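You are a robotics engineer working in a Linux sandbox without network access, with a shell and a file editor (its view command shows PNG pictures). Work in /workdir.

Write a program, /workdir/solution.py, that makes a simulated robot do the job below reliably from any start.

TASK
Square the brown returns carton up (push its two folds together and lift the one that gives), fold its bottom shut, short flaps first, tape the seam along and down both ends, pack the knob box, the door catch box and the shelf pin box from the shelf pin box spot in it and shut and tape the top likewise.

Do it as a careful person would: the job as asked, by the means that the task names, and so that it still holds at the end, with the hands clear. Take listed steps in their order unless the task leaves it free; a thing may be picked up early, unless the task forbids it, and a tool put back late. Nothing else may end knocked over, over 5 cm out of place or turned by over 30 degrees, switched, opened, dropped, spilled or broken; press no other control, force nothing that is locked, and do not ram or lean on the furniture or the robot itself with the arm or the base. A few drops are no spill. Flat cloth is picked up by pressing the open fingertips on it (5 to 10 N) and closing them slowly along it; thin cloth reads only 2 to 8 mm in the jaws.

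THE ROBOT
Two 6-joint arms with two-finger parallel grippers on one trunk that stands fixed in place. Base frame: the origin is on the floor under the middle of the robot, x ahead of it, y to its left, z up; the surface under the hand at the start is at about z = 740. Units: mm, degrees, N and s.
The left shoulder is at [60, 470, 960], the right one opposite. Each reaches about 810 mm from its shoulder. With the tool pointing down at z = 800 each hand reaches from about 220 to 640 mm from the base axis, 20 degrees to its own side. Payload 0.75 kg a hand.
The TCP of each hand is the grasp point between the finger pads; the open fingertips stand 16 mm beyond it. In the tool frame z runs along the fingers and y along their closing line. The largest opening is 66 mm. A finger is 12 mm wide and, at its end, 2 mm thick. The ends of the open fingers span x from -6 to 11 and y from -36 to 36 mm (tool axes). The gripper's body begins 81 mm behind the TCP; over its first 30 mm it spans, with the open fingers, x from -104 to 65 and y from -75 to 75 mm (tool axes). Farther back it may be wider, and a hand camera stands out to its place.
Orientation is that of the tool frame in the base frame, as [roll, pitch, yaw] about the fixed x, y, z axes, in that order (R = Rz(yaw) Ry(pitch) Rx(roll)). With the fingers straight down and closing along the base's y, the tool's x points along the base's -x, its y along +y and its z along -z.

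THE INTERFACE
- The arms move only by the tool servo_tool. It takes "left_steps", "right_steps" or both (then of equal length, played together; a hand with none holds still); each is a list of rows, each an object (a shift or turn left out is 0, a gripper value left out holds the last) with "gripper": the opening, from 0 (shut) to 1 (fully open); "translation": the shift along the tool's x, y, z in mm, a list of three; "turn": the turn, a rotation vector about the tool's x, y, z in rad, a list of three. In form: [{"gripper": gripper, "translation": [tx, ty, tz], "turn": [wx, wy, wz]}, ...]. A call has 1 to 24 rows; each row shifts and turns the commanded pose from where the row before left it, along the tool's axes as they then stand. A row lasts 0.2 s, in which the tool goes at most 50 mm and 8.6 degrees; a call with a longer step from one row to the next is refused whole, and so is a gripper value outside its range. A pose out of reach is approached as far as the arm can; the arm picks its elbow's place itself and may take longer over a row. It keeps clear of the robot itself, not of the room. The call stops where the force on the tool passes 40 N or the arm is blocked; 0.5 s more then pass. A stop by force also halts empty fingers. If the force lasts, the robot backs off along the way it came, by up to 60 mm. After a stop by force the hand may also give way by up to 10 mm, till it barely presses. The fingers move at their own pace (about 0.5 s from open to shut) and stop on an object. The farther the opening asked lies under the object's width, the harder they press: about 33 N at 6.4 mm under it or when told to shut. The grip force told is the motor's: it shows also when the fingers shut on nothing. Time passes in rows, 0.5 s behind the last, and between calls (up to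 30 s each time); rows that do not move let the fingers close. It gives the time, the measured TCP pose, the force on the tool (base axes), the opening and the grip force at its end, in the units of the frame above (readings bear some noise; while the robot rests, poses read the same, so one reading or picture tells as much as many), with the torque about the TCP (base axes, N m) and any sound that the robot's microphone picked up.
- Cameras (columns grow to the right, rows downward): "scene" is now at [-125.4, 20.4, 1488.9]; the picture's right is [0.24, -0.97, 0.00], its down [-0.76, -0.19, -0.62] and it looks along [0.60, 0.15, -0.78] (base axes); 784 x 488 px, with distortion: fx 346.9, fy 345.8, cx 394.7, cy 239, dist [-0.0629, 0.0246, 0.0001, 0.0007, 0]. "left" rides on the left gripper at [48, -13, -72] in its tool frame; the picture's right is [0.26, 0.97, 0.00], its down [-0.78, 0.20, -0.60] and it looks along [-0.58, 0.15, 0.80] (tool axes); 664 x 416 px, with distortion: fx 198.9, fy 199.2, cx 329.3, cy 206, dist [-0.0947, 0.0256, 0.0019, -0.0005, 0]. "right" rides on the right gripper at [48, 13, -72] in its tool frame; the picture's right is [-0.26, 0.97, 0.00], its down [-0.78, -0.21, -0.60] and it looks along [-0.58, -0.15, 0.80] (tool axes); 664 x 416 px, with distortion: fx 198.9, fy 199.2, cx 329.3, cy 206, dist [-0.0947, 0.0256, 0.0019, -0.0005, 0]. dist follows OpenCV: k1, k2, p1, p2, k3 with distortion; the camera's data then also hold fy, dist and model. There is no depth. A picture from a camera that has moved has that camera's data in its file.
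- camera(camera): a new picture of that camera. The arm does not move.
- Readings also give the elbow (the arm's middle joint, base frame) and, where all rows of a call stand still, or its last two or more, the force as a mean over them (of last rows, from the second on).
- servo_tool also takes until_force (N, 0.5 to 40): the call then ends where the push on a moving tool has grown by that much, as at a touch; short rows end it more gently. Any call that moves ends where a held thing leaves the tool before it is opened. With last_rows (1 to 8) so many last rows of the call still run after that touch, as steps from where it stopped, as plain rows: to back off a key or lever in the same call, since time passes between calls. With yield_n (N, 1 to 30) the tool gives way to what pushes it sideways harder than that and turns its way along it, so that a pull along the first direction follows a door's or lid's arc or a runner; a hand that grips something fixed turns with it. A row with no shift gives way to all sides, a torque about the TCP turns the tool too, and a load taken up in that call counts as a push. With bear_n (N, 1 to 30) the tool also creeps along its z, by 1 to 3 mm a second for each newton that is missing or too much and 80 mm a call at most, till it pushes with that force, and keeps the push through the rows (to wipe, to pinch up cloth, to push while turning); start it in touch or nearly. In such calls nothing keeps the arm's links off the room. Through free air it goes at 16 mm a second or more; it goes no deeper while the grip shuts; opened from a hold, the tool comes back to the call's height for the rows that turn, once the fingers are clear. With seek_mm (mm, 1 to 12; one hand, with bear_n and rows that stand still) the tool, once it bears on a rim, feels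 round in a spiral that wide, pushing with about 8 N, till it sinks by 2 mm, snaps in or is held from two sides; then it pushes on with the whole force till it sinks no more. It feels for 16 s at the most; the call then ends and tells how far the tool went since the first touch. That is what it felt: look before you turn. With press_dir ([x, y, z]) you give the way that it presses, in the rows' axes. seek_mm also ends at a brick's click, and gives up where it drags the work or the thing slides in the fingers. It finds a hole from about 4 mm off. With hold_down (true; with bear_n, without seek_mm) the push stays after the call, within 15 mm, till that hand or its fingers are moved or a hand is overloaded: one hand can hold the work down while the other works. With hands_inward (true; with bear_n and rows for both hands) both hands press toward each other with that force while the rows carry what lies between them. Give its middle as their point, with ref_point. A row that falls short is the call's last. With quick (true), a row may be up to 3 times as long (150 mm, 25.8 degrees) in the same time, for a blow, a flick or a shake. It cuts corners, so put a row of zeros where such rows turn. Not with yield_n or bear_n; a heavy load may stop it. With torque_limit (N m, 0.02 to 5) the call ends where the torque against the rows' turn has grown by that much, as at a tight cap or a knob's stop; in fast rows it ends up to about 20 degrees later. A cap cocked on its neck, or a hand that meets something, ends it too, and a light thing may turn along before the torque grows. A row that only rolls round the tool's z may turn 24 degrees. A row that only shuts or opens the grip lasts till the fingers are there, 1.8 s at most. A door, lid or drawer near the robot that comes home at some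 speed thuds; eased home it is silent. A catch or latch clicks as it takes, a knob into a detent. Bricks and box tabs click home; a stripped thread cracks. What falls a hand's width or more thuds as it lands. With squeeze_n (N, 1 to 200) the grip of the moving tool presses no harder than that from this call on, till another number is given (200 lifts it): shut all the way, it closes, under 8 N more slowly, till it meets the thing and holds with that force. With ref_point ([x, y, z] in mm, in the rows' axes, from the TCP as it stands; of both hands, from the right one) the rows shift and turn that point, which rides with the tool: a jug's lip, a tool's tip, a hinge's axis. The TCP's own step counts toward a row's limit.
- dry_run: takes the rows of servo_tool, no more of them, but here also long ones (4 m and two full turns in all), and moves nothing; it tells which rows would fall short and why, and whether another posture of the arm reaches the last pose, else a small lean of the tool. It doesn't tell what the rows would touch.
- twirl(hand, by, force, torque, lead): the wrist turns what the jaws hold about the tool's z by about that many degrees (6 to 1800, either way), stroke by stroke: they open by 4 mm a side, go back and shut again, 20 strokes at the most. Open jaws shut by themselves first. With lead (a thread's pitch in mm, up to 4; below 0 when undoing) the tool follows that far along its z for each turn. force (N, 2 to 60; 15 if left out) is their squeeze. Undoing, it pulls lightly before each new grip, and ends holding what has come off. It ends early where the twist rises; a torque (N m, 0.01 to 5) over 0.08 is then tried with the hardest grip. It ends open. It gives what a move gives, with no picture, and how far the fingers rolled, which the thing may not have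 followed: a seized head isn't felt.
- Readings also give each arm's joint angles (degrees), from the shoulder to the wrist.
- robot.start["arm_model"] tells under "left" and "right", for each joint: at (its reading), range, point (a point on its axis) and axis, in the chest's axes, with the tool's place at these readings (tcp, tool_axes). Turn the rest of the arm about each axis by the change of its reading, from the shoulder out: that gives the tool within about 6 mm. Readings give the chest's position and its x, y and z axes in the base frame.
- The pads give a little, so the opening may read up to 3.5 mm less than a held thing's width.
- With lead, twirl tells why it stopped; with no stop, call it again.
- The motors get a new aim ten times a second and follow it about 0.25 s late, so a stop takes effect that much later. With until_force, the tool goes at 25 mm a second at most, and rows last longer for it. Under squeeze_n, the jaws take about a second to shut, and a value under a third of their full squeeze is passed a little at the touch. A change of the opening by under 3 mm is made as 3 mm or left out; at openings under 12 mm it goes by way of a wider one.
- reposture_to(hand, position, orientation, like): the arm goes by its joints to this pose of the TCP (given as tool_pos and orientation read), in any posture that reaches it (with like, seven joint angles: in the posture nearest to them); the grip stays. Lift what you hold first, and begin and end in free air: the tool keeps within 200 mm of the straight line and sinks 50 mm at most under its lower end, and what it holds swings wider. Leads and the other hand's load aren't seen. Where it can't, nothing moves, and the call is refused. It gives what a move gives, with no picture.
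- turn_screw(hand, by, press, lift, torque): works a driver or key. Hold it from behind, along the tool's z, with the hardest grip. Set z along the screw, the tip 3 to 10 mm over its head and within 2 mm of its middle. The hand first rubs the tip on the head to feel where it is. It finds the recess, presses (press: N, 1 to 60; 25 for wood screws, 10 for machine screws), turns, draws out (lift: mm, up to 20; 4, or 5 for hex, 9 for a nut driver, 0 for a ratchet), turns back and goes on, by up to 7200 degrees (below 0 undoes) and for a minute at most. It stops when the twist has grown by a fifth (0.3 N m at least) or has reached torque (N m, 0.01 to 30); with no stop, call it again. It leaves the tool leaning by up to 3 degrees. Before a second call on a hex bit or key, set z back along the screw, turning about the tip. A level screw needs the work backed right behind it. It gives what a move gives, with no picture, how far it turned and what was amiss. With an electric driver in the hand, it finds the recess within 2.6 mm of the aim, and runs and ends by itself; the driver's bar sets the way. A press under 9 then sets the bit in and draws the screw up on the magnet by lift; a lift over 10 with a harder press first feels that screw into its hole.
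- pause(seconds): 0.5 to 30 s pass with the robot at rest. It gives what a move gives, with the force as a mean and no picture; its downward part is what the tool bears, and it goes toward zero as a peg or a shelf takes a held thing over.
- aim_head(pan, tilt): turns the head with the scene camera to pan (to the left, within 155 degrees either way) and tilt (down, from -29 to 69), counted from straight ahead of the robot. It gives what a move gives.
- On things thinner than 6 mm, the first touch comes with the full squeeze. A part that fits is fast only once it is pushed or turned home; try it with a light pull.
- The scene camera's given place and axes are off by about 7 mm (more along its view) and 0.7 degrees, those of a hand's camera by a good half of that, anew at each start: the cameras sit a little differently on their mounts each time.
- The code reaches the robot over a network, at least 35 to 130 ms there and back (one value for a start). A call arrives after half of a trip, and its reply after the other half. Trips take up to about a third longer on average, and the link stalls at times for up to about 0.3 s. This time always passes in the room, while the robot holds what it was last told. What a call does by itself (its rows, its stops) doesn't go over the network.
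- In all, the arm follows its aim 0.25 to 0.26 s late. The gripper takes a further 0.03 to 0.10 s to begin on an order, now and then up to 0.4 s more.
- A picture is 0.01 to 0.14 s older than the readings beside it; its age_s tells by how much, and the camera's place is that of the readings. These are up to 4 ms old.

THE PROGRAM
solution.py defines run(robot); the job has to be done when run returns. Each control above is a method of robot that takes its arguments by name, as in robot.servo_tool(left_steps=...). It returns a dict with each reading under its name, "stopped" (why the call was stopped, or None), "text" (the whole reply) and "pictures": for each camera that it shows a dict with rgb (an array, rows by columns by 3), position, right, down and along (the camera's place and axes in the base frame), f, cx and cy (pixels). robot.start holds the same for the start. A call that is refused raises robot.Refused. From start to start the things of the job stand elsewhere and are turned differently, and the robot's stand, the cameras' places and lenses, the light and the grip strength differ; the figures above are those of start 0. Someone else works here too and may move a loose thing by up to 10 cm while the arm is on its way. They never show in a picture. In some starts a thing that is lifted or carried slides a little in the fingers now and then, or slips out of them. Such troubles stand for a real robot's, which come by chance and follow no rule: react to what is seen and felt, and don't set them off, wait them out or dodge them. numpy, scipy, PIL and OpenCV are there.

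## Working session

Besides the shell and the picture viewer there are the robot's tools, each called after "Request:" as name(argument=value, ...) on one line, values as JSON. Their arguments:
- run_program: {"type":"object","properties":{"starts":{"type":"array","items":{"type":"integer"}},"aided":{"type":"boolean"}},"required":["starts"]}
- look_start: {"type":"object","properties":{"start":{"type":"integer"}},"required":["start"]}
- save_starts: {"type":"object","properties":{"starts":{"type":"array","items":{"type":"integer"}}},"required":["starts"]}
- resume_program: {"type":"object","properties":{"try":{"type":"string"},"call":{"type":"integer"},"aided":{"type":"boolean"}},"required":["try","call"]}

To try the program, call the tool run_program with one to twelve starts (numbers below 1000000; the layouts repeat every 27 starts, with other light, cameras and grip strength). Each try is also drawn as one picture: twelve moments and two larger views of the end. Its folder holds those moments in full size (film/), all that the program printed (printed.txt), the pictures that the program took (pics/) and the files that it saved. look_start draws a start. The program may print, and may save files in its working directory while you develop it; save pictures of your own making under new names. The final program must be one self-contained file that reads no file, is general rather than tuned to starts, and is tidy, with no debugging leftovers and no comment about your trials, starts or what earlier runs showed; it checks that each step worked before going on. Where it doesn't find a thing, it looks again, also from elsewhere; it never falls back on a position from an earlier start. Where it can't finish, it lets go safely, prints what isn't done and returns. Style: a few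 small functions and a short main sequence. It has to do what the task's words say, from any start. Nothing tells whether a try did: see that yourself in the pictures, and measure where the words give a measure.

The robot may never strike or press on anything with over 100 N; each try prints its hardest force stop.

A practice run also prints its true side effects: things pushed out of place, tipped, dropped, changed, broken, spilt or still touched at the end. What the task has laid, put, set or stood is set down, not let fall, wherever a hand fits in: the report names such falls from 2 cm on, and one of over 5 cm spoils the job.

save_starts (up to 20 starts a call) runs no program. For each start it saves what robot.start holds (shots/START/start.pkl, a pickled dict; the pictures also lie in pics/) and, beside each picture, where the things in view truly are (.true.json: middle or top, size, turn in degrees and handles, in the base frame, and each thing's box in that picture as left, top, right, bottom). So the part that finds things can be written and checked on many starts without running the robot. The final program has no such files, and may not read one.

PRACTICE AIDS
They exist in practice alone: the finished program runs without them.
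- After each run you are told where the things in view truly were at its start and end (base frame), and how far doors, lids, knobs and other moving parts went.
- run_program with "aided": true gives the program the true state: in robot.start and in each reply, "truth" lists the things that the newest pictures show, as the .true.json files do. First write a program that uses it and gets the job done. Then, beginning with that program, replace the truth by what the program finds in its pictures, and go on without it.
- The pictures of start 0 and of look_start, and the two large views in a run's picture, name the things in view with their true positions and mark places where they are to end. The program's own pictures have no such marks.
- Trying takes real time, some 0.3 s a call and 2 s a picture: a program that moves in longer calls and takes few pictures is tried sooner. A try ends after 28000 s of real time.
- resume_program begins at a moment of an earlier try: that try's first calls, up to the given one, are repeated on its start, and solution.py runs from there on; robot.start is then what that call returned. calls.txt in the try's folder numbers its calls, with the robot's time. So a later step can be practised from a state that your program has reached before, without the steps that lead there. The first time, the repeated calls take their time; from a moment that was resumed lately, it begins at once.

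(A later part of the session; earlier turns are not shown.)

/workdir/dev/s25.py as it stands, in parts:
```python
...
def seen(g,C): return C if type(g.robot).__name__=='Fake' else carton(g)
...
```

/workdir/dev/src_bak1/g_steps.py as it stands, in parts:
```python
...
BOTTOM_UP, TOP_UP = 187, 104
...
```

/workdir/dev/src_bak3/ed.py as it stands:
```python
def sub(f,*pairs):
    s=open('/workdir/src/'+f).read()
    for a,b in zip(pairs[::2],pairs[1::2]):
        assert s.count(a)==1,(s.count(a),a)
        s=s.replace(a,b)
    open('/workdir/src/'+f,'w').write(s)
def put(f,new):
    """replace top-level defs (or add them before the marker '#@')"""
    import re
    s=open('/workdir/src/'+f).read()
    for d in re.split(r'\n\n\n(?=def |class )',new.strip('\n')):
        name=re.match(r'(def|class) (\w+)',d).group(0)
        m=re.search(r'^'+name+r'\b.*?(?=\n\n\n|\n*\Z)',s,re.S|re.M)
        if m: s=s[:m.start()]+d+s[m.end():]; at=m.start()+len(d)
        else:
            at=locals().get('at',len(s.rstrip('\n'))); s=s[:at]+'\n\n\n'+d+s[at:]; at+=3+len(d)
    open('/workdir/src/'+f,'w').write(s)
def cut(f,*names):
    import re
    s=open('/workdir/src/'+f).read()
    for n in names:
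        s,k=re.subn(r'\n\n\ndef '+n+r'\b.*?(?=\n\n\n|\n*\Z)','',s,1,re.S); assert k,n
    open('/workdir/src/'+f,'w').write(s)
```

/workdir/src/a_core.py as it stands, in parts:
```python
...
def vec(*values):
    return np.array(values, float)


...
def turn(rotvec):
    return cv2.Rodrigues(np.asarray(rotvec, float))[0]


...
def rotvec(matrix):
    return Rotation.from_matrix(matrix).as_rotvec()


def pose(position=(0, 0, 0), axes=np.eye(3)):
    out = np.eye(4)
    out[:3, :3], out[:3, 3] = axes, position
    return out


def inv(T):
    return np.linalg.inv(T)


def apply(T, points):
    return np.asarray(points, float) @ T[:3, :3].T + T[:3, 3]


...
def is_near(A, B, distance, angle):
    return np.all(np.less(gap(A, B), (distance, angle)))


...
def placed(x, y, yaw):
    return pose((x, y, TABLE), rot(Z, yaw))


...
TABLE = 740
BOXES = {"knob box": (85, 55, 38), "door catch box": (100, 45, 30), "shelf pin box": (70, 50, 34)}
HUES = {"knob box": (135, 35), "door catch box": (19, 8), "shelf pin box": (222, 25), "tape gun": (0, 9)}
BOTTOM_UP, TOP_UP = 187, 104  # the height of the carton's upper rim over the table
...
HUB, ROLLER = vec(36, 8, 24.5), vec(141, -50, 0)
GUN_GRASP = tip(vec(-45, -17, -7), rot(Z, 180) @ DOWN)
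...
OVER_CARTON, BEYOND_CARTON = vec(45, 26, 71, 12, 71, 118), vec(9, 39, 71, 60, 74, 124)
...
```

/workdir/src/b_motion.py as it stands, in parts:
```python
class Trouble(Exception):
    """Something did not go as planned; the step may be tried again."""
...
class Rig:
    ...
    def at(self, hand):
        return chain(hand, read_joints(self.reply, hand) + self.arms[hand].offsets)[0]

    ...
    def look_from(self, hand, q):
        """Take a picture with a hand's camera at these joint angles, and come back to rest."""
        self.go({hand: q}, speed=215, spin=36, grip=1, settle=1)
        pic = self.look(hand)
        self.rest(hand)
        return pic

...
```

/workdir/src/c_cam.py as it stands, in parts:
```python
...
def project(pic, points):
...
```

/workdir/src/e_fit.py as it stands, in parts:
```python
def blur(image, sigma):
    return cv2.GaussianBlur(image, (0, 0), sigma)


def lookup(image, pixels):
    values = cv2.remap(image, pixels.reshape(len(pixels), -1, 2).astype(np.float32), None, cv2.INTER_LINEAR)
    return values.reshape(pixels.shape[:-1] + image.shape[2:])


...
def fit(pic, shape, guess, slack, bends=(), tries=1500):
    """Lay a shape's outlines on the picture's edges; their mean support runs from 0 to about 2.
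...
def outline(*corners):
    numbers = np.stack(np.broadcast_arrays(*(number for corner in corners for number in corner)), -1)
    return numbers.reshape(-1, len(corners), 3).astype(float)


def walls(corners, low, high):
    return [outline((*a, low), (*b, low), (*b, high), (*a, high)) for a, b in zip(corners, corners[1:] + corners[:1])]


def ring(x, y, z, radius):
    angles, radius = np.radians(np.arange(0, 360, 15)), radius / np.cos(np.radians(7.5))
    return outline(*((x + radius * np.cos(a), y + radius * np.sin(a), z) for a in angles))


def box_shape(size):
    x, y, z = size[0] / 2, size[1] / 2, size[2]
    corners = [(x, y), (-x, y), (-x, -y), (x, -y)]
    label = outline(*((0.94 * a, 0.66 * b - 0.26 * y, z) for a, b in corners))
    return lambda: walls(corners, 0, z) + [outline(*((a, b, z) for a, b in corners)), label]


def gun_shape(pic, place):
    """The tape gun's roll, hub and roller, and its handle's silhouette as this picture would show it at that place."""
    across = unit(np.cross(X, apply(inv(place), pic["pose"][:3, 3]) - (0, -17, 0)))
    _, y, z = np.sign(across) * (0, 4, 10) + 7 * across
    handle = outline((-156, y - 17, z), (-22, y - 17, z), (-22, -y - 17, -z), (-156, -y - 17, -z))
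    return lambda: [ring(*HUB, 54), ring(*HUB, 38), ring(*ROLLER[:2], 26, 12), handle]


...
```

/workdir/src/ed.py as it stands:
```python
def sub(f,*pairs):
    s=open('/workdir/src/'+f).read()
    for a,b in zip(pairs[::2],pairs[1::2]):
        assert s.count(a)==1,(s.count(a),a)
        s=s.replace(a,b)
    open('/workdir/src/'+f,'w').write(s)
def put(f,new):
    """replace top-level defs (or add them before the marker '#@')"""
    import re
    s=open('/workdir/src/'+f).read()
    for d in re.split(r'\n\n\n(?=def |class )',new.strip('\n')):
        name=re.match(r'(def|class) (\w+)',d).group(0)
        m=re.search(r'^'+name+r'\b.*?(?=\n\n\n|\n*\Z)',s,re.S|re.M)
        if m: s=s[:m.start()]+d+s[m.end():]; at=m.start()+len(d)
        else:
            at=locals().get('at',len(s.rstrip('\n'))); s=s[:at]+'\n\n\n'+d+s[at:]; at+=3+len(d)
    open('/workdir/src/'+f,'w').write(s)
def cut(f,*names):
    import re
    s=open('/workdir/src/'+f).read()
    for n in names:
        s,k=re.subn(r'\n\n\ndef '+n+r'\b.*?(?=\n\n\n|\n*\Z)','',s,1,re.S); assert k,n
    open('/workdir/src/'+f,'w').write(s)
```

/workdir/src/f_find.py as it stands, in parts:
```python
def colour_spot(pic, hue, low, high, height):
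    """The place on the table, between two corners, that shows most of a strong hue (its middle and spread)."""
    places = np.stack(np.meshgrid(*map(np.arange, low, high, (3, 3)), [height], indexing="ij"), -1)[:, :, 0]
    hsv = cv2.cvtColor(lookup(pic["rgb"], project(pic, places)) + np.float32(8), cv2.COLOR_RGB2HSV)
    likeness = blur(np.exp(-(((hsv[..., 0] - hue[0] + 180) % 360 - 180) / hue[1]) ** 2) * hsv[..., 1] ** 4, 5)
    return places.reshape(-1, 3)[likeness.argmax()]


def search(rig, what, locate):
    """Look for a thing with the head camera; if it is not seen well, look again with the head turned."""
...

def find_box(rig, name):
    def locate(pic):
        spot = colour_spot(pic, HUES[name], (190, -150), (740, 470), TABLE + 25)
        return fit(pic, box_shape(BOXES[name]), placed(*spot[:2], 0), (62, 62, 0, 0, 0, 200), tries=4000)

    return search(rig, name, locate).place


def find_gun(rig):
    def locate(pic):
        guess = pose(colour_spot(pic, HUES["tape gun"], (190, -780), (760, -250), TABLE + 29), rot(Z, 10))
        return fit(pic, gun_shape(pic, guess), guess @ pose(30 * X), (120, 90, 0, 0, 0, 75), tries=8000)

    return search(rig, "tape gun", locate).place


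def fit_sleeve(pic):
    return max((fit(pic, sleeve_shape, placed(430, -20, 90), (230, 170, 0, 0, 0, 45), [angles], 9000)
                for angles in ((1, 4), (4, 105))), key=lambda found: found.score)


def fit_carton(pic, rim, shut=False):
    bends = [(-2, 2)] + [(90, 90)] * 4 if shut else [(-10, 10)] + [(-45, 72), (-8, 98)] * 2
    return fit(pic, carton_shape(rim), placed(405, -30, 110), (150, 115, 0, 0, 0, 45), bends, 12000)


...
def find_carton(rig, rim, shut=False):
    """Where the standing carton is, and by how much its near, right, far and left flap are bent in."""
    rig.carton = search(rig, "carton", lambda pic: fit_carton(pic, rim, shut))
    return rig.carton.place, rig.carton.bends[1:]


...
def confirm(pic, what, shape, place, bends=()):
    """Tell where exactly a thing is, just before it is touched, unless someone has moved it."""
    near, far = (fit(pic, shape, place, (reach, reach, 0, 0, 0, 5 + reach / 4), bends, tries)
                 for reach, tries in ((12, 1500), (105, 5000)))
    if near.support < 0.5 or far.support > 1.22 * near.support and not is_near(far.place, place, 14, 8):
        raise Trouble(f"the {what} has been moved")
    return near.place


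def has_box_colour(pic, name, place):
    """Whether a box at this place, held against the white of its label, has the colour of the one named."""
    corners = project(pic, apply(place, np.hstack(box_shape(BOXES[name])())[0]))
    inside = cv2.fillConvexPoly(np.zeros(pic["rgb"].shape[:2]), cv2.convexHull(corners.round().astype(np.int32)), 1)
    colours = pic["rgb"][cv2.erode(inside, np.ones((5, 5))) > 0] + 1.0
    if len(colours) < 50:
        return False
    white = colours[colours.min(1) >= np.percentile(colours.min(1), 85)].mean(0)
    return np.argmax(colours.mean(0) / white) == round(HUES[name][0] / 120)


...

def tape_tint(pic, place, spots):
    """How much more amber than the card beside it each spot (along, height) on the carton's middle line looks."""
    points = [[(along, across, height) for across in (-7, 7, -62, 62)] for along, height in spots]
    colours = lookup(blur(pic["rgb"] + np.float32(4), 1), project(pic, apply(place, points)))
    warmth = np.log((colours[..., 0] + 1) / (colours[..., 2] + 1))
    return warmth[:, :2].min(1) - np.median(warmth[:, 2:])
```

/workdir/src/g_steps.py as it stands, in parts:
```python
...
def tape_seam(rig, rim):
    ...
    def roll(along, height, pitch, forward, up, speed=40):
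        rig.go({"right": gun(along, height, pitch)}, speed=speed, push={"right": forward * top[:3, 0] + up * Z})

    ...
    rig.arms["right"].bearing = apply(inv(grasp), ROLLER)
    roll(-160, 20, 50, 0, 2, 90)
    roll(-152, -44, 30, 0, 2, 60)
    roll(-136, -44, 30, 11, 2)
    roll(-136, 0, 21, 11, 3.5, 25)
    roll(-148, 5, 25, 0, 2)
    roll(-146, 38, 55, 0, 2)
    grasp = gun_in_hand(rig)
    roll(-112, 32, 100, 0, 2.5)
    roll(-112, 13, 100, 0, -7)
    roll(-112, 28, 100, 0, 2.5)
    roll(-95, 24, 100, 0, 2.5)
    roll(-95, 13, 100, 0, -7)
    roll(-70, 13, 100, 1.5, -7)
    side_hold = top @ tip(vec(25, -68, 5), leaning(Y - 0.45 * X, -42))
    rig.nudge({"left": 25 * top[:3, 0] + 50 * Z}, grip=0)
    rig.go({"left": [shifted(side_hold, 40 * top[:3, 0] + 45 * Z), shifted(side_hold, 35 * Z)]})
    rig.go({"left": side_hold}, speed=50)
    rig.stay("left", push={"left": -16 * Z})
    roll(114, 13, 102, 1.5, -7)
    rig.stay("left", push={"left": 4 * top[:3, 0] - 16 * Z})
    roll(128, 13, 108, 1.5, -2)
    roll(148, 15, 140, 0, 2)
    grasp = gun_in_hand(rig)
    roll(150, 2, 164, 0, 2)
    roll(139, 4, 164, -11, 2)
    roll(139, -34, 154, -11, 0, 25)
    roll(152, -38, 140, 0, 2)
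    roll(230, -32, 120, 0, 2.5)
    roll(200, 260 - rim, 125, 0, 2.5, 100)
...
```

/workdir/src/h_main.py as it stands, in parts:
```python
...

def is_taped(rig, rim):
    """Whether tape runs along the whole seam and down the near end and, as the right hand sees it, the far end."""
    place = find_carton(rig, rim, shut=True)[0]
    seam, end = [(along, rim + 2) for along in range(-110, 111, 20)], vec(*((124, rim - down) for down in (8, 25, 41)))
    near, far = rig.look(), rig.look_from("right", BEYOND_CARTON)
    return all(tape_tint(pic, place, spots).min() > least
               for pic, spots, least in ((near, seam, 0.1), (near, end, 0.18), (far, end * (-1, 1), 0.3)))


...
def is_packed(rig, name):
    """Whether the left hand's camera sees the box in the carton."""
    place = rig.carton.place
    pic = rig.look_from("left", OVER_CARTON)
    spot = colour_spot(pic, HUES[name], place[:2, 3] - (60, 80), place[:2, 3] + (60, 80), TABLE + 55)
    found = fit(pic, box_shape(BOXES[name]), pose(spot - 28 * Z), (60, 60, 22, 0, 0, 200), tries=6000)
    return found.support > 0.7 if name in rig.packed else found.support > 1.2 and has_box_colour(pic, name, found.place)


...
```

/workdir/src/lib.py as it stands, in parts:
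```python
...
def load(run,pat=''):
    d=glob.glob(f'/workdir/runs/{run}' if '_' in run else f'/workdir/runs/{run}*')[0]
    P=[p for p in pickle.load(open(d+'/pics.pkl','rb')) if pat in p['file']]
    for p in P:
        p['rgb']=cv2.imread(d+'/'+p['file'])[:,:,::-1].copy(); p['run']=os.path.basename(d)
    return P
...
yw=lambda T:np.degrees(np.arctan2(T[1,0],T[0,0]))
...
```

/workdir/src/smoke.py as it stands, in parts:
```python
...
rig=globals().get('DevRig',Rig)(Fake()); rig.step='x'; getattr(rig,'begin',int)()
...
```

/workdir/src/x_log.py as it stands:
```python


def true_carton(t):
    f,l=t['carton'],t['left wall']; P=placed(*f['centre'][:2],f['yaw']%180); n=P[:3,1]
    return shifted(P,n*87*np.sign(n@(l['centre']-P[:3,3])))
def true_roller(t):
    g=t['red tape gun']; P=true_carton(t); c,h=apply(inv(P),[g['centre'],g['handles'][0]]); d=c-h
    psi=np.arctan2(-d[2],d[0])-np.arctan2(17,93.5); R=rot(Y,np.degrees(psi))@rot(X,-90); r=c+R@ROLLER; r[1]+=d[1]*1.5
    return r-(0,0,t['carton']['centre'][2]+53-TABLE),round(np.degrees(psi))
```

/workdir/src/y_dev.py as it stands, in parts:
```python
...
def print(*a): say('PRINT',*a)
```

```bash
cd /workdir/src; cat > z1.py <<'E'
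from ed import *
put('e_fit.py','''
def box_shape(size):
    """A box that lies flat or tipped on a long side, with its label toward one side or the other."""
    def shape(facing, tipped):
        x, y, z = size[0] / 2, np.where(tipped > 0, size[2], size[1]) / 2, np.where(tipped > 0, size[1], size[2])
        corners = [(x, y), (-x, y), (-x, -y), (x, -y)]
        label = outline(*((0.94 * a, 0.66 * b - 0.26 * y * np.sign(facing), z) for a, b in corners))
        return walls(corners, 0, z) + [outline(*((a, b, z) for a, b in corners)), label]
    return shape


def roll_shape():
    return [ring(*HUB, 54), ring(*HUB, 38)]
''')
sub('e_fit.py','[ring(*HUB, 54), ring(*HUB, 38), ring(*ROLLER','roll_shape() + [ring(*ROLLER')
put('f_find.py','''
def find_box(rig, name):
    def locate(pic):
        spot = colour_spot(pic, HUES[name], (190, -150), (740, 470), TABLE + 25)
        rough = fit(pic, box_shape(BOXES[name]), placed(*spot[:2], 0), (62, 62, 0, 0, 0, 105), BOX_WAYS, 5000)
        return fit(pic, rough.shape, rough.place, (16, 22, 0, 0, 0, 7), BOX_WAYS, 3000)

    return search(rig, name, locate).place


def confirm_box(rig, name, place):
    return confirm(rig.look("left"), name, box_shape(BOXES[name]), place, BOX_WAYS)


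def gun_in_hand(rig):
    """The hand's pose in the frame of the gun that it holds, which may have slid and turned between the pads."""
    pic, place = rig.look("right"), rig.at("right") @ inv(GUN_GRASP)
    found = fit(pic, roll_shape, place, (25, 4, 15, 2, 15, 0), tries=3000)
    for reach in (5, 3, 1.5):
        found = fit(pic, roll_shape, found.place, reach * vec(1, 0.9, 1, 0.45, 1, 0), tries=3000)
    if found.support < 0.7:
        raise Trouble("the tape gun is not in the hand")
    slip = inv(place) @ found.place
    return inv(pose(slip[:3, 3] * (1, 0, 1), turn(rotvec(slip[:3, :3]) * Y))) @ GUN_GRASP
''')
sub('f_find.py','((12, 1500), (105, 5000))','((15, 3000), (105, 5000))','is_near(far.place, place, 14, 8)','is_near(far.place, near.place, 10, 6)','box_shape(BOXES[name])())','box_shape(BOXES[name])(0, 0))')
sub('h_main.py','(60, 60, 22, 0, 0, 200), tries=6000)','(60, 60, 22, 0, 0, 105), BOX_WAYS, 8000)')
sub('a_core.py','HUES = {','BOX_WAYS = [(-30, 30), (-45, 15)]  # the sign tells which way the label faces, and whether the box is tipped\nHUES = {')
E
./py z1.py; cat > t1.py <<'E'
from lib import *
from multiprocessing import Pool
class R:
    def __init__(s,p): s.p=p
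    def look(s,c=0): return s.p
    def call(s,*a,**k): raise Trouble('again')
_fit=fit; L=[]
import lib
def f2(*a,**k): L.append(_fit(*a,**k)); return L[-1]
lib.fit=f2
def job(run):
    out=[]; seen=set(); E=[]; A=load(run); T={}
    for p in A:
        T.update(p['truth'])
        if p['why'].endswith('find_box') and p['camera']=='scene':
            for name in BOXES:
                t=p['truth'].get(name)
                if not t or tuple(t['centre']) in seen or t['centre'][2]>770 or (p['step'][:4]=='pack' and t['centre'][1]<150): continue
                seen.add(tuple(t['centre']))
                try: find_box(R(p),name)
                except Trouble: pass
                E.append(('s',p['n'],name[0],L[-1].place[:2,3]-t['centre'][:2],(yw(L[-1].place)-t['yaw']+90)%180-90,L[-1].bends[1]>0,t['tilt']>45,L[-1].support,0))
        if 'confirm_box' in p['why']:
            g=p['fits'][0][0]; name=min(BOXES,key=lambda n:np.linalg.norm(g[:2,3]-T[n]['centre'][:2])); t=T[name]; moved=0
            try: confirm_box(R(p),name,g)
            except Trouble: moved=1
            E.append(('l',p['n'],name[0],L[-2].place[:2,3]-t['centre'][:2],(yw(L[-2].place)-t['yaw']+90)%180-90,L[-2].bends[1]>0,t['tilt']>45,L[-2].support,moved))
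    m=np.median([e[3] for e in E],0)
    s=f"{run} n={len(E)} bias {m.round()} "+' '.join(f"{c}: worst {max(np.linalg.norm(e[3]-m) for e in E if e[0]==c and not e[8]):.0f} q{min(e[7] for e in E if e[0]==c and not e[8]):.2f}" for c in 'sl')
    for e in E:
        if np.linalg.norm(e[3]-m)>7 or abs(e[4])>4 or e[5] or e[6] or e[8]: s+=f"\n    {e[:3]} {(e[3]-m).round()} yaw {e[4]:.0f} tipped {int(e[5])}/{int(e[6])} q{e[7]:.2f} moved {e[8]}"
    return s
runs=[os.path.basename(r) for r in sorted(glob.glob('/workdir/runs/05[045]*')) if os.path.exists(r+'/pics.pkl')]
for s in Pool(2).imap(job,runs): print(s,flush=True)
E
time ./py t1.py
```

```text
050_start0 n=11 bias [-3. -1.] s: worst 2 q1.12 l: worst 3 q1.63
050_start19 n=15 bias [ 7. -6.] s: worst 4 q1.15 l: worst 4 q1.28
050_start2 n=18 bias [ 1. -9.] s: worst 2 q1.06 l: worst 14 q1.04
    ('l', 66, 's') [-13.   3.] yaw -0 tipped 0/0 q1.05 moved 0
    ('l', 398, 'k') [1. 2.] yaw 0 tipped 0/0 q1.08 moved 1
    ('l', 411, 'k') [1. 2.] yaw 0 tipped 0/0 q1.08 moved 1
050_start26 n=9 bias [ 4. -1.] s: worst 2 q1.06 l: worst 3 q1.06
    ('l', 52, 'd') [2. 2.] yaw 0 tipped 0/0 q0.69 moved 1
054_start0 n=14 bias [-4. -2.] s: worst 2 q1.05 l: worst 2 q1.43
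054_start15 n=13 bias [ 2. -3.] s: worst 1 q1.14 l: worst 1 q1.35
054_start2 n=9 bias [ 1. -9.] s: worst 2 q1.08 l: worst 1 q1.06
    ('l', 52, 'd') [ 4. 41.] yaw -1 tipped 1/0 q0.49 moved 1
054_start26 n=17 bias [ 5. -1.] s: worst 2 q1.06 l: worst 1 q1.19
    ('l', 77, 's') [1. 0.] yaw -0 tipped 0/0 q1.46 moved 1
    ('l', 350, 's') [59.  4.] yaw -0 tipped 0/0 q0.41 moved 1
054_start5 n=16 bias [2. 1.] s: worst 1 q1.12 l: worst 1 q1.26
    ('l', 37, 'k') [-13. -59.] yaw -1 tipped 1/0 q0.46 moved 1
054_start7 n=18 bias [-0.  0.] s: worst 2 q1.01 l: worst 2 q1.26
    ('l', 37, 'k') [17. 59.] yaw 0 tipped 0/0 q0.43 moved 1
055_start1 n=16 bias [ 5. -1.] s: worst 2 q1.14 l: worst 5 q1.28
055_start15 n=18 bias [ 3. -3.] s: worst 1 q1.16 l: worst 1 q1.46
055_start2 n=14 bias [ 1. -8.] s: worst 2 q1.07 l: worst 6 q0.97
055_start3 n=16 bias [-11.   4.] s: worst 6 q0.91 l: worst 4 q1.09
    ('l', 345, 'k') [-1.  1.] yaw 1 tipped 0/0 q1.15 moved 1
    ('l', 364, 'd') [49. 47.] yaw 1 tipped 1/0 q0.64 moved 1
055_start4 n=16 bias [-1.  2.] s: worst 3 q1.11 l: worst 2 q1.29
    ('s', 62, 'd') [1. 1.] yaw 1 tipped 1/1 q1.70 moved 0
    ('l', 346, 'd') [-1. -1.] yaw 1 tipped 1/1 q1.25 moved 1
    ('l', 363, 'd') [-1. -1.] yaw 0 tipped 1/1 q1.29 moved 0
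    ('l', 380, 'd') [-1. -1.] yaw 0 tipped 1/1 q1.33 moved 0
055_start6 n=9 bias [-7. -1.] s: worst 3 q0.83 l: worst 1 q1.25
real	5m2.463s
user	8m56.433s
sys	0m42.844s
```

```bash
cd /workdir/src; cat > z1.py <<'E'
from ed import *
put('f_find.py','''
def confirm(pic, what, shape, place, bends=(), reach=(105, 105, 30), least=0.5):
    """Tell where exactly a thing is, just before it is touched, unless someone has moved it."""
    near, far = (fit(pic, shape, place, (x, y, 0, 0, 0, yaw), bends, 4000) for x, y, yaw in ((12, 10, 8), reach))
    if near.support < least or far.support > 1.22 * near.support and not is_near(far.place, near.place, 10, 6):
        raise Trouble(f"the {what} has been moved")
    return near.place


def confirm_box(rig, name, place):
    return confirm(rig.look("left"), name, box_shape(BOXES[name]), place, BOX_WAYS, (65, 16, 10), 0.78)
''')
sub('g_steps.py','''    roll(-112, 32, 100, 0, 2.5)
    roll(-112, 13, 100, 0, -7)
    roll(-112, 28, 100, 0, 2.5)
''','''    roll(-106, 32, 100, 0, 2.5)
    roll(-106, 13, 100, 0, -7)
    roll(-106, 28, 100, 0, 2.5)
''','roll(128, 13, 108, 1.5, -2)','roll(124, 13, 106, 1.5, -3)\n    roll(132, 24, 118, 0, 2.5)')
E
./py z1.py; cat > t1.py <<'E'
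from lib import *
def m(pic,place,spots,mid):
    points = [[(along, across, height) for across in (*mid, -62, 62)] for along, height in spots]
    c = lookup(blur(pic["rgb"] + np.float32(5), 1), project(pic, apply(place, points)))
    out=[]
    for w in (np.log(c[...,0]/c[...,2]),np.log(np.maximum(c[...,0]-c[...,2],1)),np.log(c[...,0]/c[...,1]),np.log(c[...,0]**2/c[...,1]/c[...,2]),np.log(np.maximum(c[...,0]**2.2-c[...,2]**2.2,1))):
        out.append(w[:,:2].min(1)-w[:,2:].mean(1))
    return np.array(out)*100
for run in sorted(glob.glob('/workdir/runs/05[045]*')):
    if not os.path.exists(run+'/pics.pkl'): continue
    A=load(os.path.basename(run),'_tape')
    for i,p in enumerate(A):
        if 'is_taped' in p['why'] and p['camera']=='right':
            P=[q for q in A[:i] if 'fits' in q][-1]['fits'][-1][4][0]; s=A[i-1]; rim=BOTTOM_UP if p['step']=='tape1' else TOP_UP
            seam, end = [(along, rim + 2) for along in range(-110, 111, 20)], vec(*((124, rim - down) for down in (8, 25, 41)))
            print(run[14:],p['step'],m(s,P,seam,(-7,7)).min(1).astype(int),'null',m(s,P,seam,(-42,42)).max(1).astype(int),'end',m(s,P,end,(-7,7)).min(1).astype(int),'null',m(s,P,end,(-44,44)).min(1).astype(int))
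E
./py t1.py | sed -E 's/ +/ /g'
```

```text
050_start19 tape1 [34 39 14 48 30] null [0 0 0 0 0] end [39 44 14 54 52] null [ 0 -1 0 0 -6]
050_start2 tape1 [30 38 14 45 31] null [ 0 0 0 0 -1] end [38 42 14 53 46] null [ 0 -5 -1 -2 -10]
050_start2 tape2 [ -9 -2 -4 -13 -37] null [ 0 -15 0 1 -25] end [ 2 1 0 2 -1] null [-5 -4 -1 -6 -9]
054_start0 tape1 [37 41 15 53 31] null [ 0 0 0 0 -3] end [54 54 17 71 52] null [-2 -3 0 -2 -4]
054_start0 tape2 [60 47 19 80 25] null [0 2 0 0 3] end [-1 2 0 -1 6] null [-1 -1 0 -1 -2]
054_start15 tape1 [ -3 -20 -2 -5 -55] null [ 0 -14 0 0 -33] end [ 0 -1 0 0 -4] null [-1 0 0 -1 0]
054_start26 tape1 [28 39 14 43 36] null [ 0 0 0 0 -3] end [42 53 14 57 60] null [ -1 -2 0 -1 -10]
054_start26 tape2 [43 44 17 60 33] null [0 1 0 1 2] end [29 49 12 41 66] null [-3 0 -1 -4 0]
054_start5 tape1 [44 53 18 62 39] null [ 0 0 0 0 -1] end [52 59 16 69 55] null [-1 -4 0 -2 -7]
054_start5 tape2 [63 57 20 84 32] null [0 1 0 0 3] end [54 60 17 71 57] null [-1 -1 0 -1 -6]
054_start7 tape1 [28 33 14 43 29] null [ 0 -1 0 0 -3] end [41 43 13 54 47] null [-1 -2 -1 -1 -8]
054_start7 tape2 [48 39 18 66 26] null [0 1 0 0 3] end [31 41 12 44 55] null [-2 0 0 -2 -4]
055_start1 tape1 [26 39 14 40 36] null [0 1 0 1 1] end [47 55 14 62 58] null [ 0 -4 -3 -4 -12]
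055_start1 tape2 [49 46 18 68 27] null [0 1 0 0 4] end [52 56 16 68 55] null [-6 -7 -1 -7 -5]
055_start15 tape1 [31 35 15 46 29] null [ 0 0 0 0 -1] end [44 51 14 59 58] null [ -1 -4 -1 -2 -14]
055_start15 tape2 [48 38 18 67 19] null [0 1 0 0 0] end [ 0 6 0 0 12] null [-2 0 -1 -2 -1]
055_start15 tape2 [49 38 18 67 19] null [0 1 0 0 2] end [42 49 14 57 57] null [ -1 -2 -1 -2 -11]
055_start2 tape1 [30 38 13 44 32] null [ 0 0 1 0 -3] end [39 46 13 53 48] null [-3 -4 -2 -6 -6]
055_start2 tape2 [56 49 19 76 29] null [0 2 0 0 2] end [40 43 14 55 44] null [-2 -2 -2 -3 -9]
055_start3 tape1 [53 56 19 73 35] null [ 0 -1 0 0 -5] end [47 54 15 63 53] null [ -1 -6 0 -1 -13]
055_start3 tape2 [67 59 21 88 36] null [0 2 0 0 4] end [42 51 14 58 53] null [-2 0 -1 -3 0]
055_start4 tape1 [22 40 11 34 40] null [ 0 0 0 0 -1] end [49 60 14 63 56] null [ -1 -10 -2 -3 -19]
055_start6 tape1 [16 26 10 26 1] null [ 0 0 0 0 -1] end [49 45 12 63 42] null [ -2 -8 -2 -5 -13]
055_start6 tape1 [15 26 10 25 2] null [0 1 0 1 1] end [51 44 15 67 38] null [ -1 -7 0 -2 -13]
055_start6 tape1 [13 25 9 23 4] null [1 1 1 2 1] end [56 47 16 73 38] null [ -2 -6 -1 -2 -11]
```

```bash
cd /workdir/src; cat > z1.py <<'E'
from ed import *
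put('f_find.py','''
def tape_tint(pic, place, spots):
    """How much more amber than the card on both sides each spot (along, height) on the carton's middle line looks."""
    points = [[(along, across, height) for across in (-7, 7, -62, 62)] for along, height in spots]
    warmth = np.log(lookup(blur(np.float32(pic["rgb"]), 1), project(pic, apply(place, points))) + 5) @ (2, -1, -1)
    return warmth[:, :2].min(1) - warmth[:, 2:].mean(1)
''')
put('h_main.py','''
def is_taped(rig, rim):
    """Whether tape runs along the whole seam and down the near end and, as the right hand sees it, the far end."""
    place = find_carton(rig, rim, shut=True)[0]
    seam, end = [(along, rim + 2) for along in range(-110, 111, 20)], vec(*((124, rim - down) for down in (12, 26, 40)))
    return (tape_tint(rig.look(), place, [*seam, *end]).min() > 0.11
            and tape_tint(rig.look_from("right", BEYOND_CARTON), place, end * (-1, 1)).min() > 0.25)
''')
E
./py z1.py; cat > t1.py <<'E'
from lib import *
o=[]
for run in sorted(glob.glob('/workdir/runs/05[045]*')):
    if not os.path.exists(run+'/pics.pkl'): continue
    A=load(os.path.basename(run),'_tape')
    for i,p in enumerate(A):
        if 'is_taped' in p['why'] and p['camera']=='right':
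            P=[q for q in A[:i] if 'fits' in q][-1]['fits'][-1][4][0]; rim=BOTTOM_UP if p['step']=='tape1' else TOP_UP
            o.append(int(100*tape_tint(p,P,[(-124,rim-d) for d in (12,26,40)]).min()))
print(o)
E
./py t1.py; ./mk.sh "del print"; ./dry.py 2>&1 | tail -5; ./mk.sh "FILM={'roll':24}; LIMIT=4" x_log.py; ./smoke.py
```

```text
[102, 0, -3, 99, 107, 0, 105, 108, 105, 106, 107, 111, 103, 110, 106, 111, 110, 103, 107, 100, 106, 101, 104, 107, 107]
flip {'low': (750.3, 'l nudge')} []
splay {'load': (11.1, 'l bend_flaps'), 'room': (11.8, 'l bend_flaps')} []
pack {'load': (10.4, 'l set_box')} []
pack {'load': (10.0, 'l set_box')} []
pack {'load': (10.5, 'l set_box')} []
square_up trouble the carton does not stay where it is put
smoke ok
```

Request:
run_program(starts=[8,9,10,11,12,13], aided=true)

```text
start 8: the program ran to its end; ended at 1243 s after 489 calls; force stops 0; side effects: none; picture: runs/056_start8/film.png
truly, at the start (base frame, mm): brown returns carton middle [407.0, -124.0, 742.0], turned -73.0 degrees; knob box middle [339.0, 85.0, 759.0], turned -170.0 degrees; brown returns carton inside top [365.0, -137.0, 828.0], turned -73.0 degrees; door catch box middle [431.0, 99.0, 755.0], turned 89.0 degrees; shelf pin box middle [534.0, 163.0, 757.0], turned -83.0 degrees; brown returns carton left bottom flap middle [311.0, -117.0, 749.0], turned to 0.0 degrees (shut 90.0, open 0.0); brown returns carton front bottom flap middle [318.0, -152.0, 742.0], turned to 0.0 degrees (shut 90.0, open 0.0); brown returns carton left wall middle [397.0, -90.0, 749.0], turned to 2.0 degrees (shut 90.0, open 0.0); brown returns carton back bottom flap middle [368.0, -314.0, 752.0], turned to 0.0 degrees (shut 90.0, open 0.0); brown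 returns carton left top flap middle [482.0, -64.0, 749.0], turned to 0.0 degrees (shut 90.0, open 0.0); brown returns carton back wall middle [458.0, -286.0, 752.0], turned to 178.0 degrees (shut 90.0, open 0.0); brown returns carton front top flap middle [497.0, -96.0, 742.0], turned to 0.0 degrees (shut 90.0, open 0.0); brown returns carton back top flap middle [547.0, -258.0, 752.0], turned to 0.0 degrees (shut 90.0, open 0.0)
truly, at the end (base frame, mm): brown returns carton middle [466.0, -21.0, 792.0], turned -49.0 degrees; knob box middle [428.0, -53.0, 766.0], turned 130.0 degrees; brown returns carton inside top [401.0, -78.0, 748.0], turned -49.0 degrees; door catch box middle [373.0, -105.0, 762.0], turned 129.0 degrees; shelf pin box middle [420.0, -66.0, 802.0], turned 41.0 degrees; red tape gun middle [429.0, -499.0, 769.0], turned 2.0 degrees
truly, parts that move: brown returns carton left bottom flap turns from 90 (shut) to 0 (open) degrees: 0 at the start, 0 to 146.6 on the way, 89.7 at the end; brown returns carton front bottom flap turns from 90 (shut) to 0 (open) degrees: 0 at the start, 0 to 90.3 on the way, 90 at the end; brown returns carton left wall turns from 90 (shut) to 0 (open) degrees: 2 at the start, 2 to 135 on the way, 88.4 at the end; brown returns carton back bottom flap turns from 90 (shut) to 0 (open) degrees: 0 at the start, 0 to 90.3 on the way, 90 at the end; brown returns carton left top flap turns from 90 (shut) to 0 (open) degrees: 0 at the start, 0 to 147.1 on the way, 90.9 at the end; brown returns carton back wall turns from 90 (shut) to 0 (open) degrees: 178 at the start, 45 to 178 on the way, 91.6 at the end; brown returns carton front top flap turns from 90 (shut) to 0 (open) degrees: 0 at the start, -59.3 to 90.4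 on the way, 90.3 at the end; brown returns carton back top flap turns from 90 (shut) to 0 (open) degrees: 0 at the start, -58.8 to 90.3 on the way, 90.2 at the end

start 9: the program ran to its end; ended at 1218 s after 488 calls; force stops 0; side effects: none; picture: runs/056_start9/film.png
truly, at the start (base frame, mm): knob box middle [350.0, 120.0, 759.0], turned -84.0 degrees; brown returns carton inside top [415.0, -105.0, 828.0], turned -90.0 degrees; door catch box middle [450.0, 185.0, 755.0], turned -39.0 degrees; shelf pin box middle [570.0, 120.0, 757.0], turned -81.0 degrees; brown returns carton front bottom flap middle [366.0, -105.0, 742.0], turned to 0.0 degrees (shut 90.0, open 0.0); brown returns carton left bottom flap middle [370.0, -70.0, 749.0], turned to 0.0 degrees (shut 90.0, open 0.0); brown returns carton back bottom flap middle [366.0, -275.0, 752.0], turned to 0.0 degrees (shut 90.0, open 0.0); brown returns carton left wall middle [460.0, -70.0, 749.0], turned to 2.0 degrees (shut 90.0, open 0.0); brown returns carton back wall middle [460.0, -275.0, 752.0], turned to 178.0 degrees (shut 90.0, open 0.0); brown returns carton left top flap middle [550.0, -70.0, 749.0], turned to 0.0 degrees (shut 90.0, open 0.0); brown returns carton front top flap middle [554.0, -105.0, 742.0], turned to 0.0 degrees (shut 90.0, open 0.0); brown returns carton back top flap middle [554.0, -275.0, 752.0], turned to 0.0 degrees (shut 90.0, open 0.0)
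truly, at the end (base frame, mm): brown returns carton middle [470.0, -20.0, 792.0], turned -49.0 degrees; knob box middle [433.0, -56.0, 766.0], turned -52.0 degrees; brown returns carton inside top [404.0, -76.0, 748.0], turned -49.0 degrees; door catch box middle [375.0, -103.0, 762.0], turned -51.0 degrees; shelf pin box middle [421.0, -62.0, 802.0], turned 40.0 degrees; red tape gun middle [464.0, -546.0, 769.0], turned 14.0 degrees
truly, parts that move: brown returns carton front bottom flap turns from 90 (shut) to 0 (open) degrees: 0 at the start, 0 to 90.3 on the way, 90 at the end; brown returns carton left bottom flap turns from 90 (shut) to 0 (open) degrees: 0 at the start, 0 to 145.5 on the way, 89.7 at the end; brown returns carton back bottom flap turns from 90 (shut) to 0 (open) degrees: 0 at the start, 0 to 90.3 on the way, 90 at the end; brown returns carton left wall turns from 90 (shut) to 0 (open) degrees: 2 at the start, 2 to 135 on the way, 88 at the end; brown returns carton back wall turns from 90 (shut) to 0 (open) degrees: 178 at the start, 45 to 178 on the way, 92 at the end; brown returns carton left top flap turns from 90 (shut) to 0 (open) degrees: 0 at the start, 0 to 149.2 on the way, 90.5 at the end; brown returns carton front top flap turns from 90 (shut) to 0 (open) degrees: 0 at the start, -54.6 to 90.3 on the way, 90.3 at the end; brown returns carton back top flap turns from 90 (shut) to 0 (open) degrees: 0 at the start, -62.5 to 90.3 on the way, 90.3 at the end

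start 10: the program ran to its end; ended at 1212 s after 487 calls; force stops 0; side effects: none; picture: runs/056_start10/film.png
truly, at the start (base frame, mm): brown returns carton middle [414.0, -114.0, 742.0], turned -89.0 degrees; knob box middle [312.0, 173.0, 759.0], turned -85.0 degrees; brown returns carton inside top [369.0, -115.0, 828.0], turned -89.0 degrees; door catch box middle [429.0, 119.0, 755.0], turned -105.0 degrees; shelf pin box middle [548.0, 80.0, 757.0], turned -56.0 degrees; brown returns carton left bottom flap middle [324.0, -80.0, 749.0], turned to 0.0 degrees (shut 90.0, open 0.0); brown returns carton front bottom flap middle [320.0, -116.0, 742.0], turned to 0.0 degrees (shut 90.0, open 0.0); brown returns carton left wall middle [414.0, -79.0, 749.0], turned to 2.0 degrees (shut 90.0, open 0.0); brown returns carton back bottom flap middle [322.0, -285.0, 752.0], turned to 0.0 degrees (shut 90.0, open 0.0); brown returns carton back wall middle [416.0, -284.0, 752.0], turned to 178.0 degrees (shut 90.0, open 0.0); brown returns carton left top flap middle [504.0, -78.0, 749.0], turned to 0.0 degrees (shut 90.0, open 0.0); brown returns carton front top flap middle [508.0, -113.0, 742.0], turned to 0.0 degrees (shut 90.0, open 0.0); brown returns carton back top flap middle [510.0, -283.0, 752.0], turned to 0.0 degrees (shut 90.0, open 0.0)
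truly, at the end (base frame, mm): brown returns carton middle [479.0, -25.0, 792.0], turned -50.0 degrees; knob box middle [443.0, -53.0, 766.0], turned -48.0 degrees; brown returns carton inside top [413.0, -81.0, 748.0], turned -50.0 degrees; door catch box middle [391.0, -107.0, 762.0], turned -50.0 degrees; shelf pin box middle [430.0, -67.0, 802.0], turned 40.0 degrees; red tape gun middle [428.0, -499.0, 769.0], turned 15.0 degrees
truly, parts that move: brown returns carton left bottom flap turns from 90 (shut) to 0 (open) degrees: 0 at the start, 0 to 146.4 on the way, 89.7 at the end; brown returns carton front bottom flap turns from 90 (shut) to 0 (open) degrees: 0 at the start, 0 to 90.3 on the way, 90 at the end; brown returns carton left wall turns from 90 (shut) to 0 (open) degrees: 2 at the start, 2 to 135 on the way, 88.9 at the end; brown returns carton back bottom flap turns from 90 (shut) to 0 (open) degrees: 0 at the start, 0 to 90.3 on the way, 90 at the end; brown returns carton back wall turns from 90 (shut) to 0 (open) degrees: 178 at the start, 45 to 178 on the way, 91.1 at the end; brown returns carton left top flap turns from 90 (shut) to 0 (open) degrees: 0 at the start, 0 to 145.7 on the way, 90 at the end; brown returns carton front top flap turns from 90 (shut) to 0 (open) degrees: 0 at the start, -62.5 to 90.3 on the way, 90.3 at the end; brown returns carton back top flap turns from 90 (shut) to 0 (open) degrees: 0 at the start, -55 to 90.3 on the way, 90.2 at the end

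start 11: the program ran to its end; ended at 1217 s after 499 calls; force stops 0; side effects: none; picture: runs/056_start11/film.png
truly, at the start (base frame, mm): brown returns carton middle [441.0, -143.0, 742.0], turned -95.0 degrees; knob box middle [344.0, 145.0, 759.0], turned -151.0 degrees; brown returns carton inside top [396.0, -139.0, 828.0], turned -95.0 degrees; door catch box middle [466.0, 154.0, 755.0], turned 107.0 degrees; shelf pin box middle [571.0, 124.0, 757.0], turned -115.0 degrees; brown returns carton front bottom flap middle [347.0, -136.0, 742.0], turned to 0.0 degrees (shut 90.0, open 0.0); brown returns carton back bottom flap middle [334.0, -305.0, 752.0], turned to 0.0 degrees (shut 90.0, open 0.0); brown returns carton left bottom flap middle [354.0, -101.0, 749.0], turned to 0.0 degrees (shut 90.0, open 0.0); brown returns carton back wall middle [427.0, -312.0, 752.0], turned to 178.0 degrees (shut 90.0, open 0.0); brown returns carton left wall middle [444.0, -108.0, 749.0], turned to 2.0 degrees (shut 90.0, open 0.0); brown returns carton front top flap middle [534.0, -150.0, 742.0], turned to 0.0 degrees (shut 90.0, open 0.0); brown returns carton back top flap middle [521.0, -320.0, 752.0], turned to 0.0 degrees (shut 90.0, open 0.0); brown returns carton left top flap middle [533.0, -115.0, 749.0], turned to 0.0 degrees (shut 90.0, open 0.0); red tape gun middle [490.0, -526.0, 769.0], turned 24.0 degrees
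truly, at the end (base frame, mm): brown returns carton middle [473.0, -20.0, 792.0], turned -49.0 degrees; knob box middle [441.0, -54.0, 766.0], turned 130.0 degrees; brown returns carton inside top [408.0, -77.0, 748.0], turned -49.0 degrees; door catch box middle [383.0, -103.0, 762.0], turned 131.0 degrees; shelf pin box middle [430.0, -64.0, 802.0], turned 41.0 degrees; red tape gun middle [491.0, -519.0, 769.0], turned 28.0 degrees
truly, parts that move: brown returns carton front bottom flap turns from 90 (shut) to 0 (open) degrees: 0 at the start, 0 to 90.3 on the way, 90 at the end; brown returns carton back bottom flap turns from 90 (shut) to 0 (open) degrees: 0 at the start, -0.4 to 90.3 on the way, 90 at the end; brown returns carton left bottom flap turns from 90 (shut) to 0 (open) degrees: 0 at the start, 0 to 149.6 on the way, 89.7 at the end; brown returns carton back wall turns from 90 (shut) to 0 (open) degrees: 178 at the start, 45 to 178 on the way, 91.8 at the end; brown returns carton left wall turns from 90 (shut) to 0 (open) degrees: 2 at the start, 2 to 135 on the way, 88.2 at the end; brown returns carton front top flap turns from 90 (shut) to 0 (open) degrees: 0 at the start, -61.5 to 90.3 on the way, 90.3 at the end; brown returns carton back top flap turns from 90 (shut) to 0 (open) degrees: 0 at the start, -57.5 to 90.3 on the way, 90.3 at the end; brown returns carton left top flap turns from 90 (shut) to 0 (open) degrees: 0 at the start, 0 to 149.4 on the way, 90.8 at the end

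start 12: the program ran to its end; ended at 1260 s after 506 calls; force stops 0; side effects: none; picture: runs/056_start12/film.png
truly, at the start (base frame, mm): knob box middle [369.0, 119.0, 759.0], turned -108.0 degrees; brown returns carton inside top [465.0, -126.0, 828.0], turned -91.0 degrees; door catch box middle [542.0, 178.0, 755.0], turned 82.0 degrees; shelf pin box middle [648.0, 104.0, 757.0], turned -84.0 degrees; brown returns carton back bottom flap middle [412.0, -295.0, 752.0], turned to 0.0 degrees (shut 90.0, open 0.0); brown returns carton front bottom flap middle [416.0, -125.0, 742.0], turned to 0.0 degrees (shut 90.0, open 0.0); brown returns carton right bottom flap middle [416.0, -330.0, 745.0], turned to -0.0 degrees (shut 90.0, open 0.0); brown returns carton left bottom flap middle [420.0, -90.0, 749.0], turned to 0.0 degrees (shut 90.0, open 0.0); brown returns carton back wall middle [506.0, -297.0, 752.0], turned to 178.0 degrees (shut 90.0, open 0.0); brown returns carton left wall middle [510.0, -92.0, 749.0], turned to 2.0 degrees (shut 90.0, open 0.0); brown returns carton back top flap middle [600.0, -299.0, 752.0], turned to 0.0 degrees (shut 90.0, open 0.0); brown returns carton front top flap middle [603.0, -129.0, 742.0], turned to 0.0 degrees (shut 90.0, open 0.0); brown returns carton left top flap middle [600.0, -94.0, 749.0], turned to 0.0 degrees (shut 90.0, open 0.0); red tape gun middle [512.0, -497.0, 769.0], turned 29.0 degrees
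truly, at the end (base frame, mm): brown returns carton middle [469.0, -18.0, 792.0], turned -48.0 degrees; knob box middle [433.0, -52.0, 766.0], turned -50.0 degrees; brown returns carton inside top [404.0, -76.0, 748.0], turned -48.0 degrees; door catch box middle [378.0, -100.0, 762.0], turned 132.0 degrees; shelf pin box middle [425.0, -61.0, 802.0], turned 42.0 degrees; red tape gun middle [508.0, -490.0, 769.0], turned 33.0 degrees
truly, parts that move: brown returns carton back bottom flap turns from 90 (shut) to 0 (open) degrees: 0 at the start, -0.2 to 90.3 on the way, 90 at the end; brown returns carton front bottom flap turns from 90 (shut) to 0 (open) degrees: 0 at the start, 0 to 90.3 on the way, 90 at the end; brown returns carton right bottom flap turns from 90 (shut) to 0 (open) degrees: -0 at the start, -0 to 149.4 on the way, 89.7 at the end; brown returns carton left bottom flap turns from 90 (shut) to 0 (open) degrees: 0 at the start, 0 to 149.5 on the way, 89.7 at the end; brown returns carton back wall turns from 90 (shut) to 0 (open) degrees: 178 at the start, 45 to 178 on the way, 92.3 at the end; brown returns carton left wall turns from 90 (shut) to 0 (open) degrees: 2 at the start, 2 to 135 on the way, 87.7 at the end; brown returns carton back top flap turns from 90 (shut) to 0 (open) degrees: 0 at the start, -60.6 to 90.3 on the way, 90.2 at the end; brown returns carton front top flap turns from 90 (shut) to 0 (open) degrees: 0 at the start, -60.1 to 90.3 on the way, 90.3 at the end

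start 13: the program ran to its end; ended at 1244 s after 501 calls; force stops 0; side effects: none; picture: runs/056_start13/film.png
truly, at the start (base frame, mm): brown returns carton middle [457.0, -66.0, 742.0], turned -79.0 degrees; knob box middle [349.0, 160.0, 759.0], turned 163.0 degrees; brown returns carton inside top [413.0, -74.0, 828.0], turned -79.0 degrees; door catch box middle [478.0, 165.0, 755.0], turned 88.0 degrees; shelf pin box middle [585.0, 170.0, 757.0], turned -103.0 degrees; brown returns carton left bottom flap middle [362.0, -49.0, 749.0], turned to 0.0 degrees (shut 90.0, open 0.0); brown returns carton front bottom flap middle [365.0, -84.0, 742.0], turned to 0.0 degrees (shut 90.0, open 0.0); brown returns carton back bottom flap middle [397.0, -251.0, 752.0], turned to 0.0 degrees (shut 90.0, open 0.0); brown returns carton left wall middle [450.0, -32.0, 749.0], turned to 2.0 degrees (shut 90.0, open 0.0); brown returns carton back wall middle [489.0, -233.0, 752.0], turned to 178.0 degrees (shut 90.0, open 0.0); brown returns carton left top flap middle [538.0, -14.0, 749.0], turned to 0.0 degrees (shut 90.0, open 0.0); brown returns carton front top flap middle [549.0, -48.0, 742.0], turned to 0.0 degrees (shut 90.0, open 0.0)
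truly, at the end (base frame, mm): brown returns carton middle [472.0, -27.0, 792.0], turned -50.0 degrees; knob box middle [437.0, -60.0, 766.0], turned 130.0 degrees; brown returns carton inside top [406.0, -83.0, 748.0], turned -50.0 degrees; door catch box middle [378.0, -108.0, 762.0], turned 130.0 degrees; shelf pin box middle [425.0, -66.0, 802.0], turned 40.0 degrees; red tape gun middle [494.0, -443.0, 769.0], turned 30.0 degrees
truly, parts that move: brown returns carton left bottom flap turns from 90 (shut) to 0 (open) degrees: 0 at the start, 0 to 146.4 on the way, 89.7 at the end; brown returns carton front bottom flap turns from 90 (shut) to 0 (open) degrees: 0 at the start, 0 to 90.3 on the way, 90 at the end; brown returns carton back bottom flap turns from 90 (shut) to 0 (open) degrees: 0 at the start, 0 to 90.3 on the way, 90 at the end; brown returns carton left wall turns from 90 (shut) to 0 (open) degrees: 2 at the start, 2 to 135 on the way, 88.5 at the end; brown returns carton back wall turns from 90 (shut) to 0 (open) degrees: 178 at the start, 45 to 178 on the way, 91.5 at the end; brown returns carton left top flap turns from 90 (shut) to 0 (open) degrees: 0 at the start, 0 to 143 on the way, 90 at the end; brown returns carton front top flap turns from 90 (shut) to 0 (open) degrees: 0 at the start, -56 to 90.3 on the way, 90.3 at the end; brown returns carton back top flap turns from 90 (shut) to 0 (open) degrees: 0 at the start, -61.3 to 90.3 on the way, 90.2 at the end
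```

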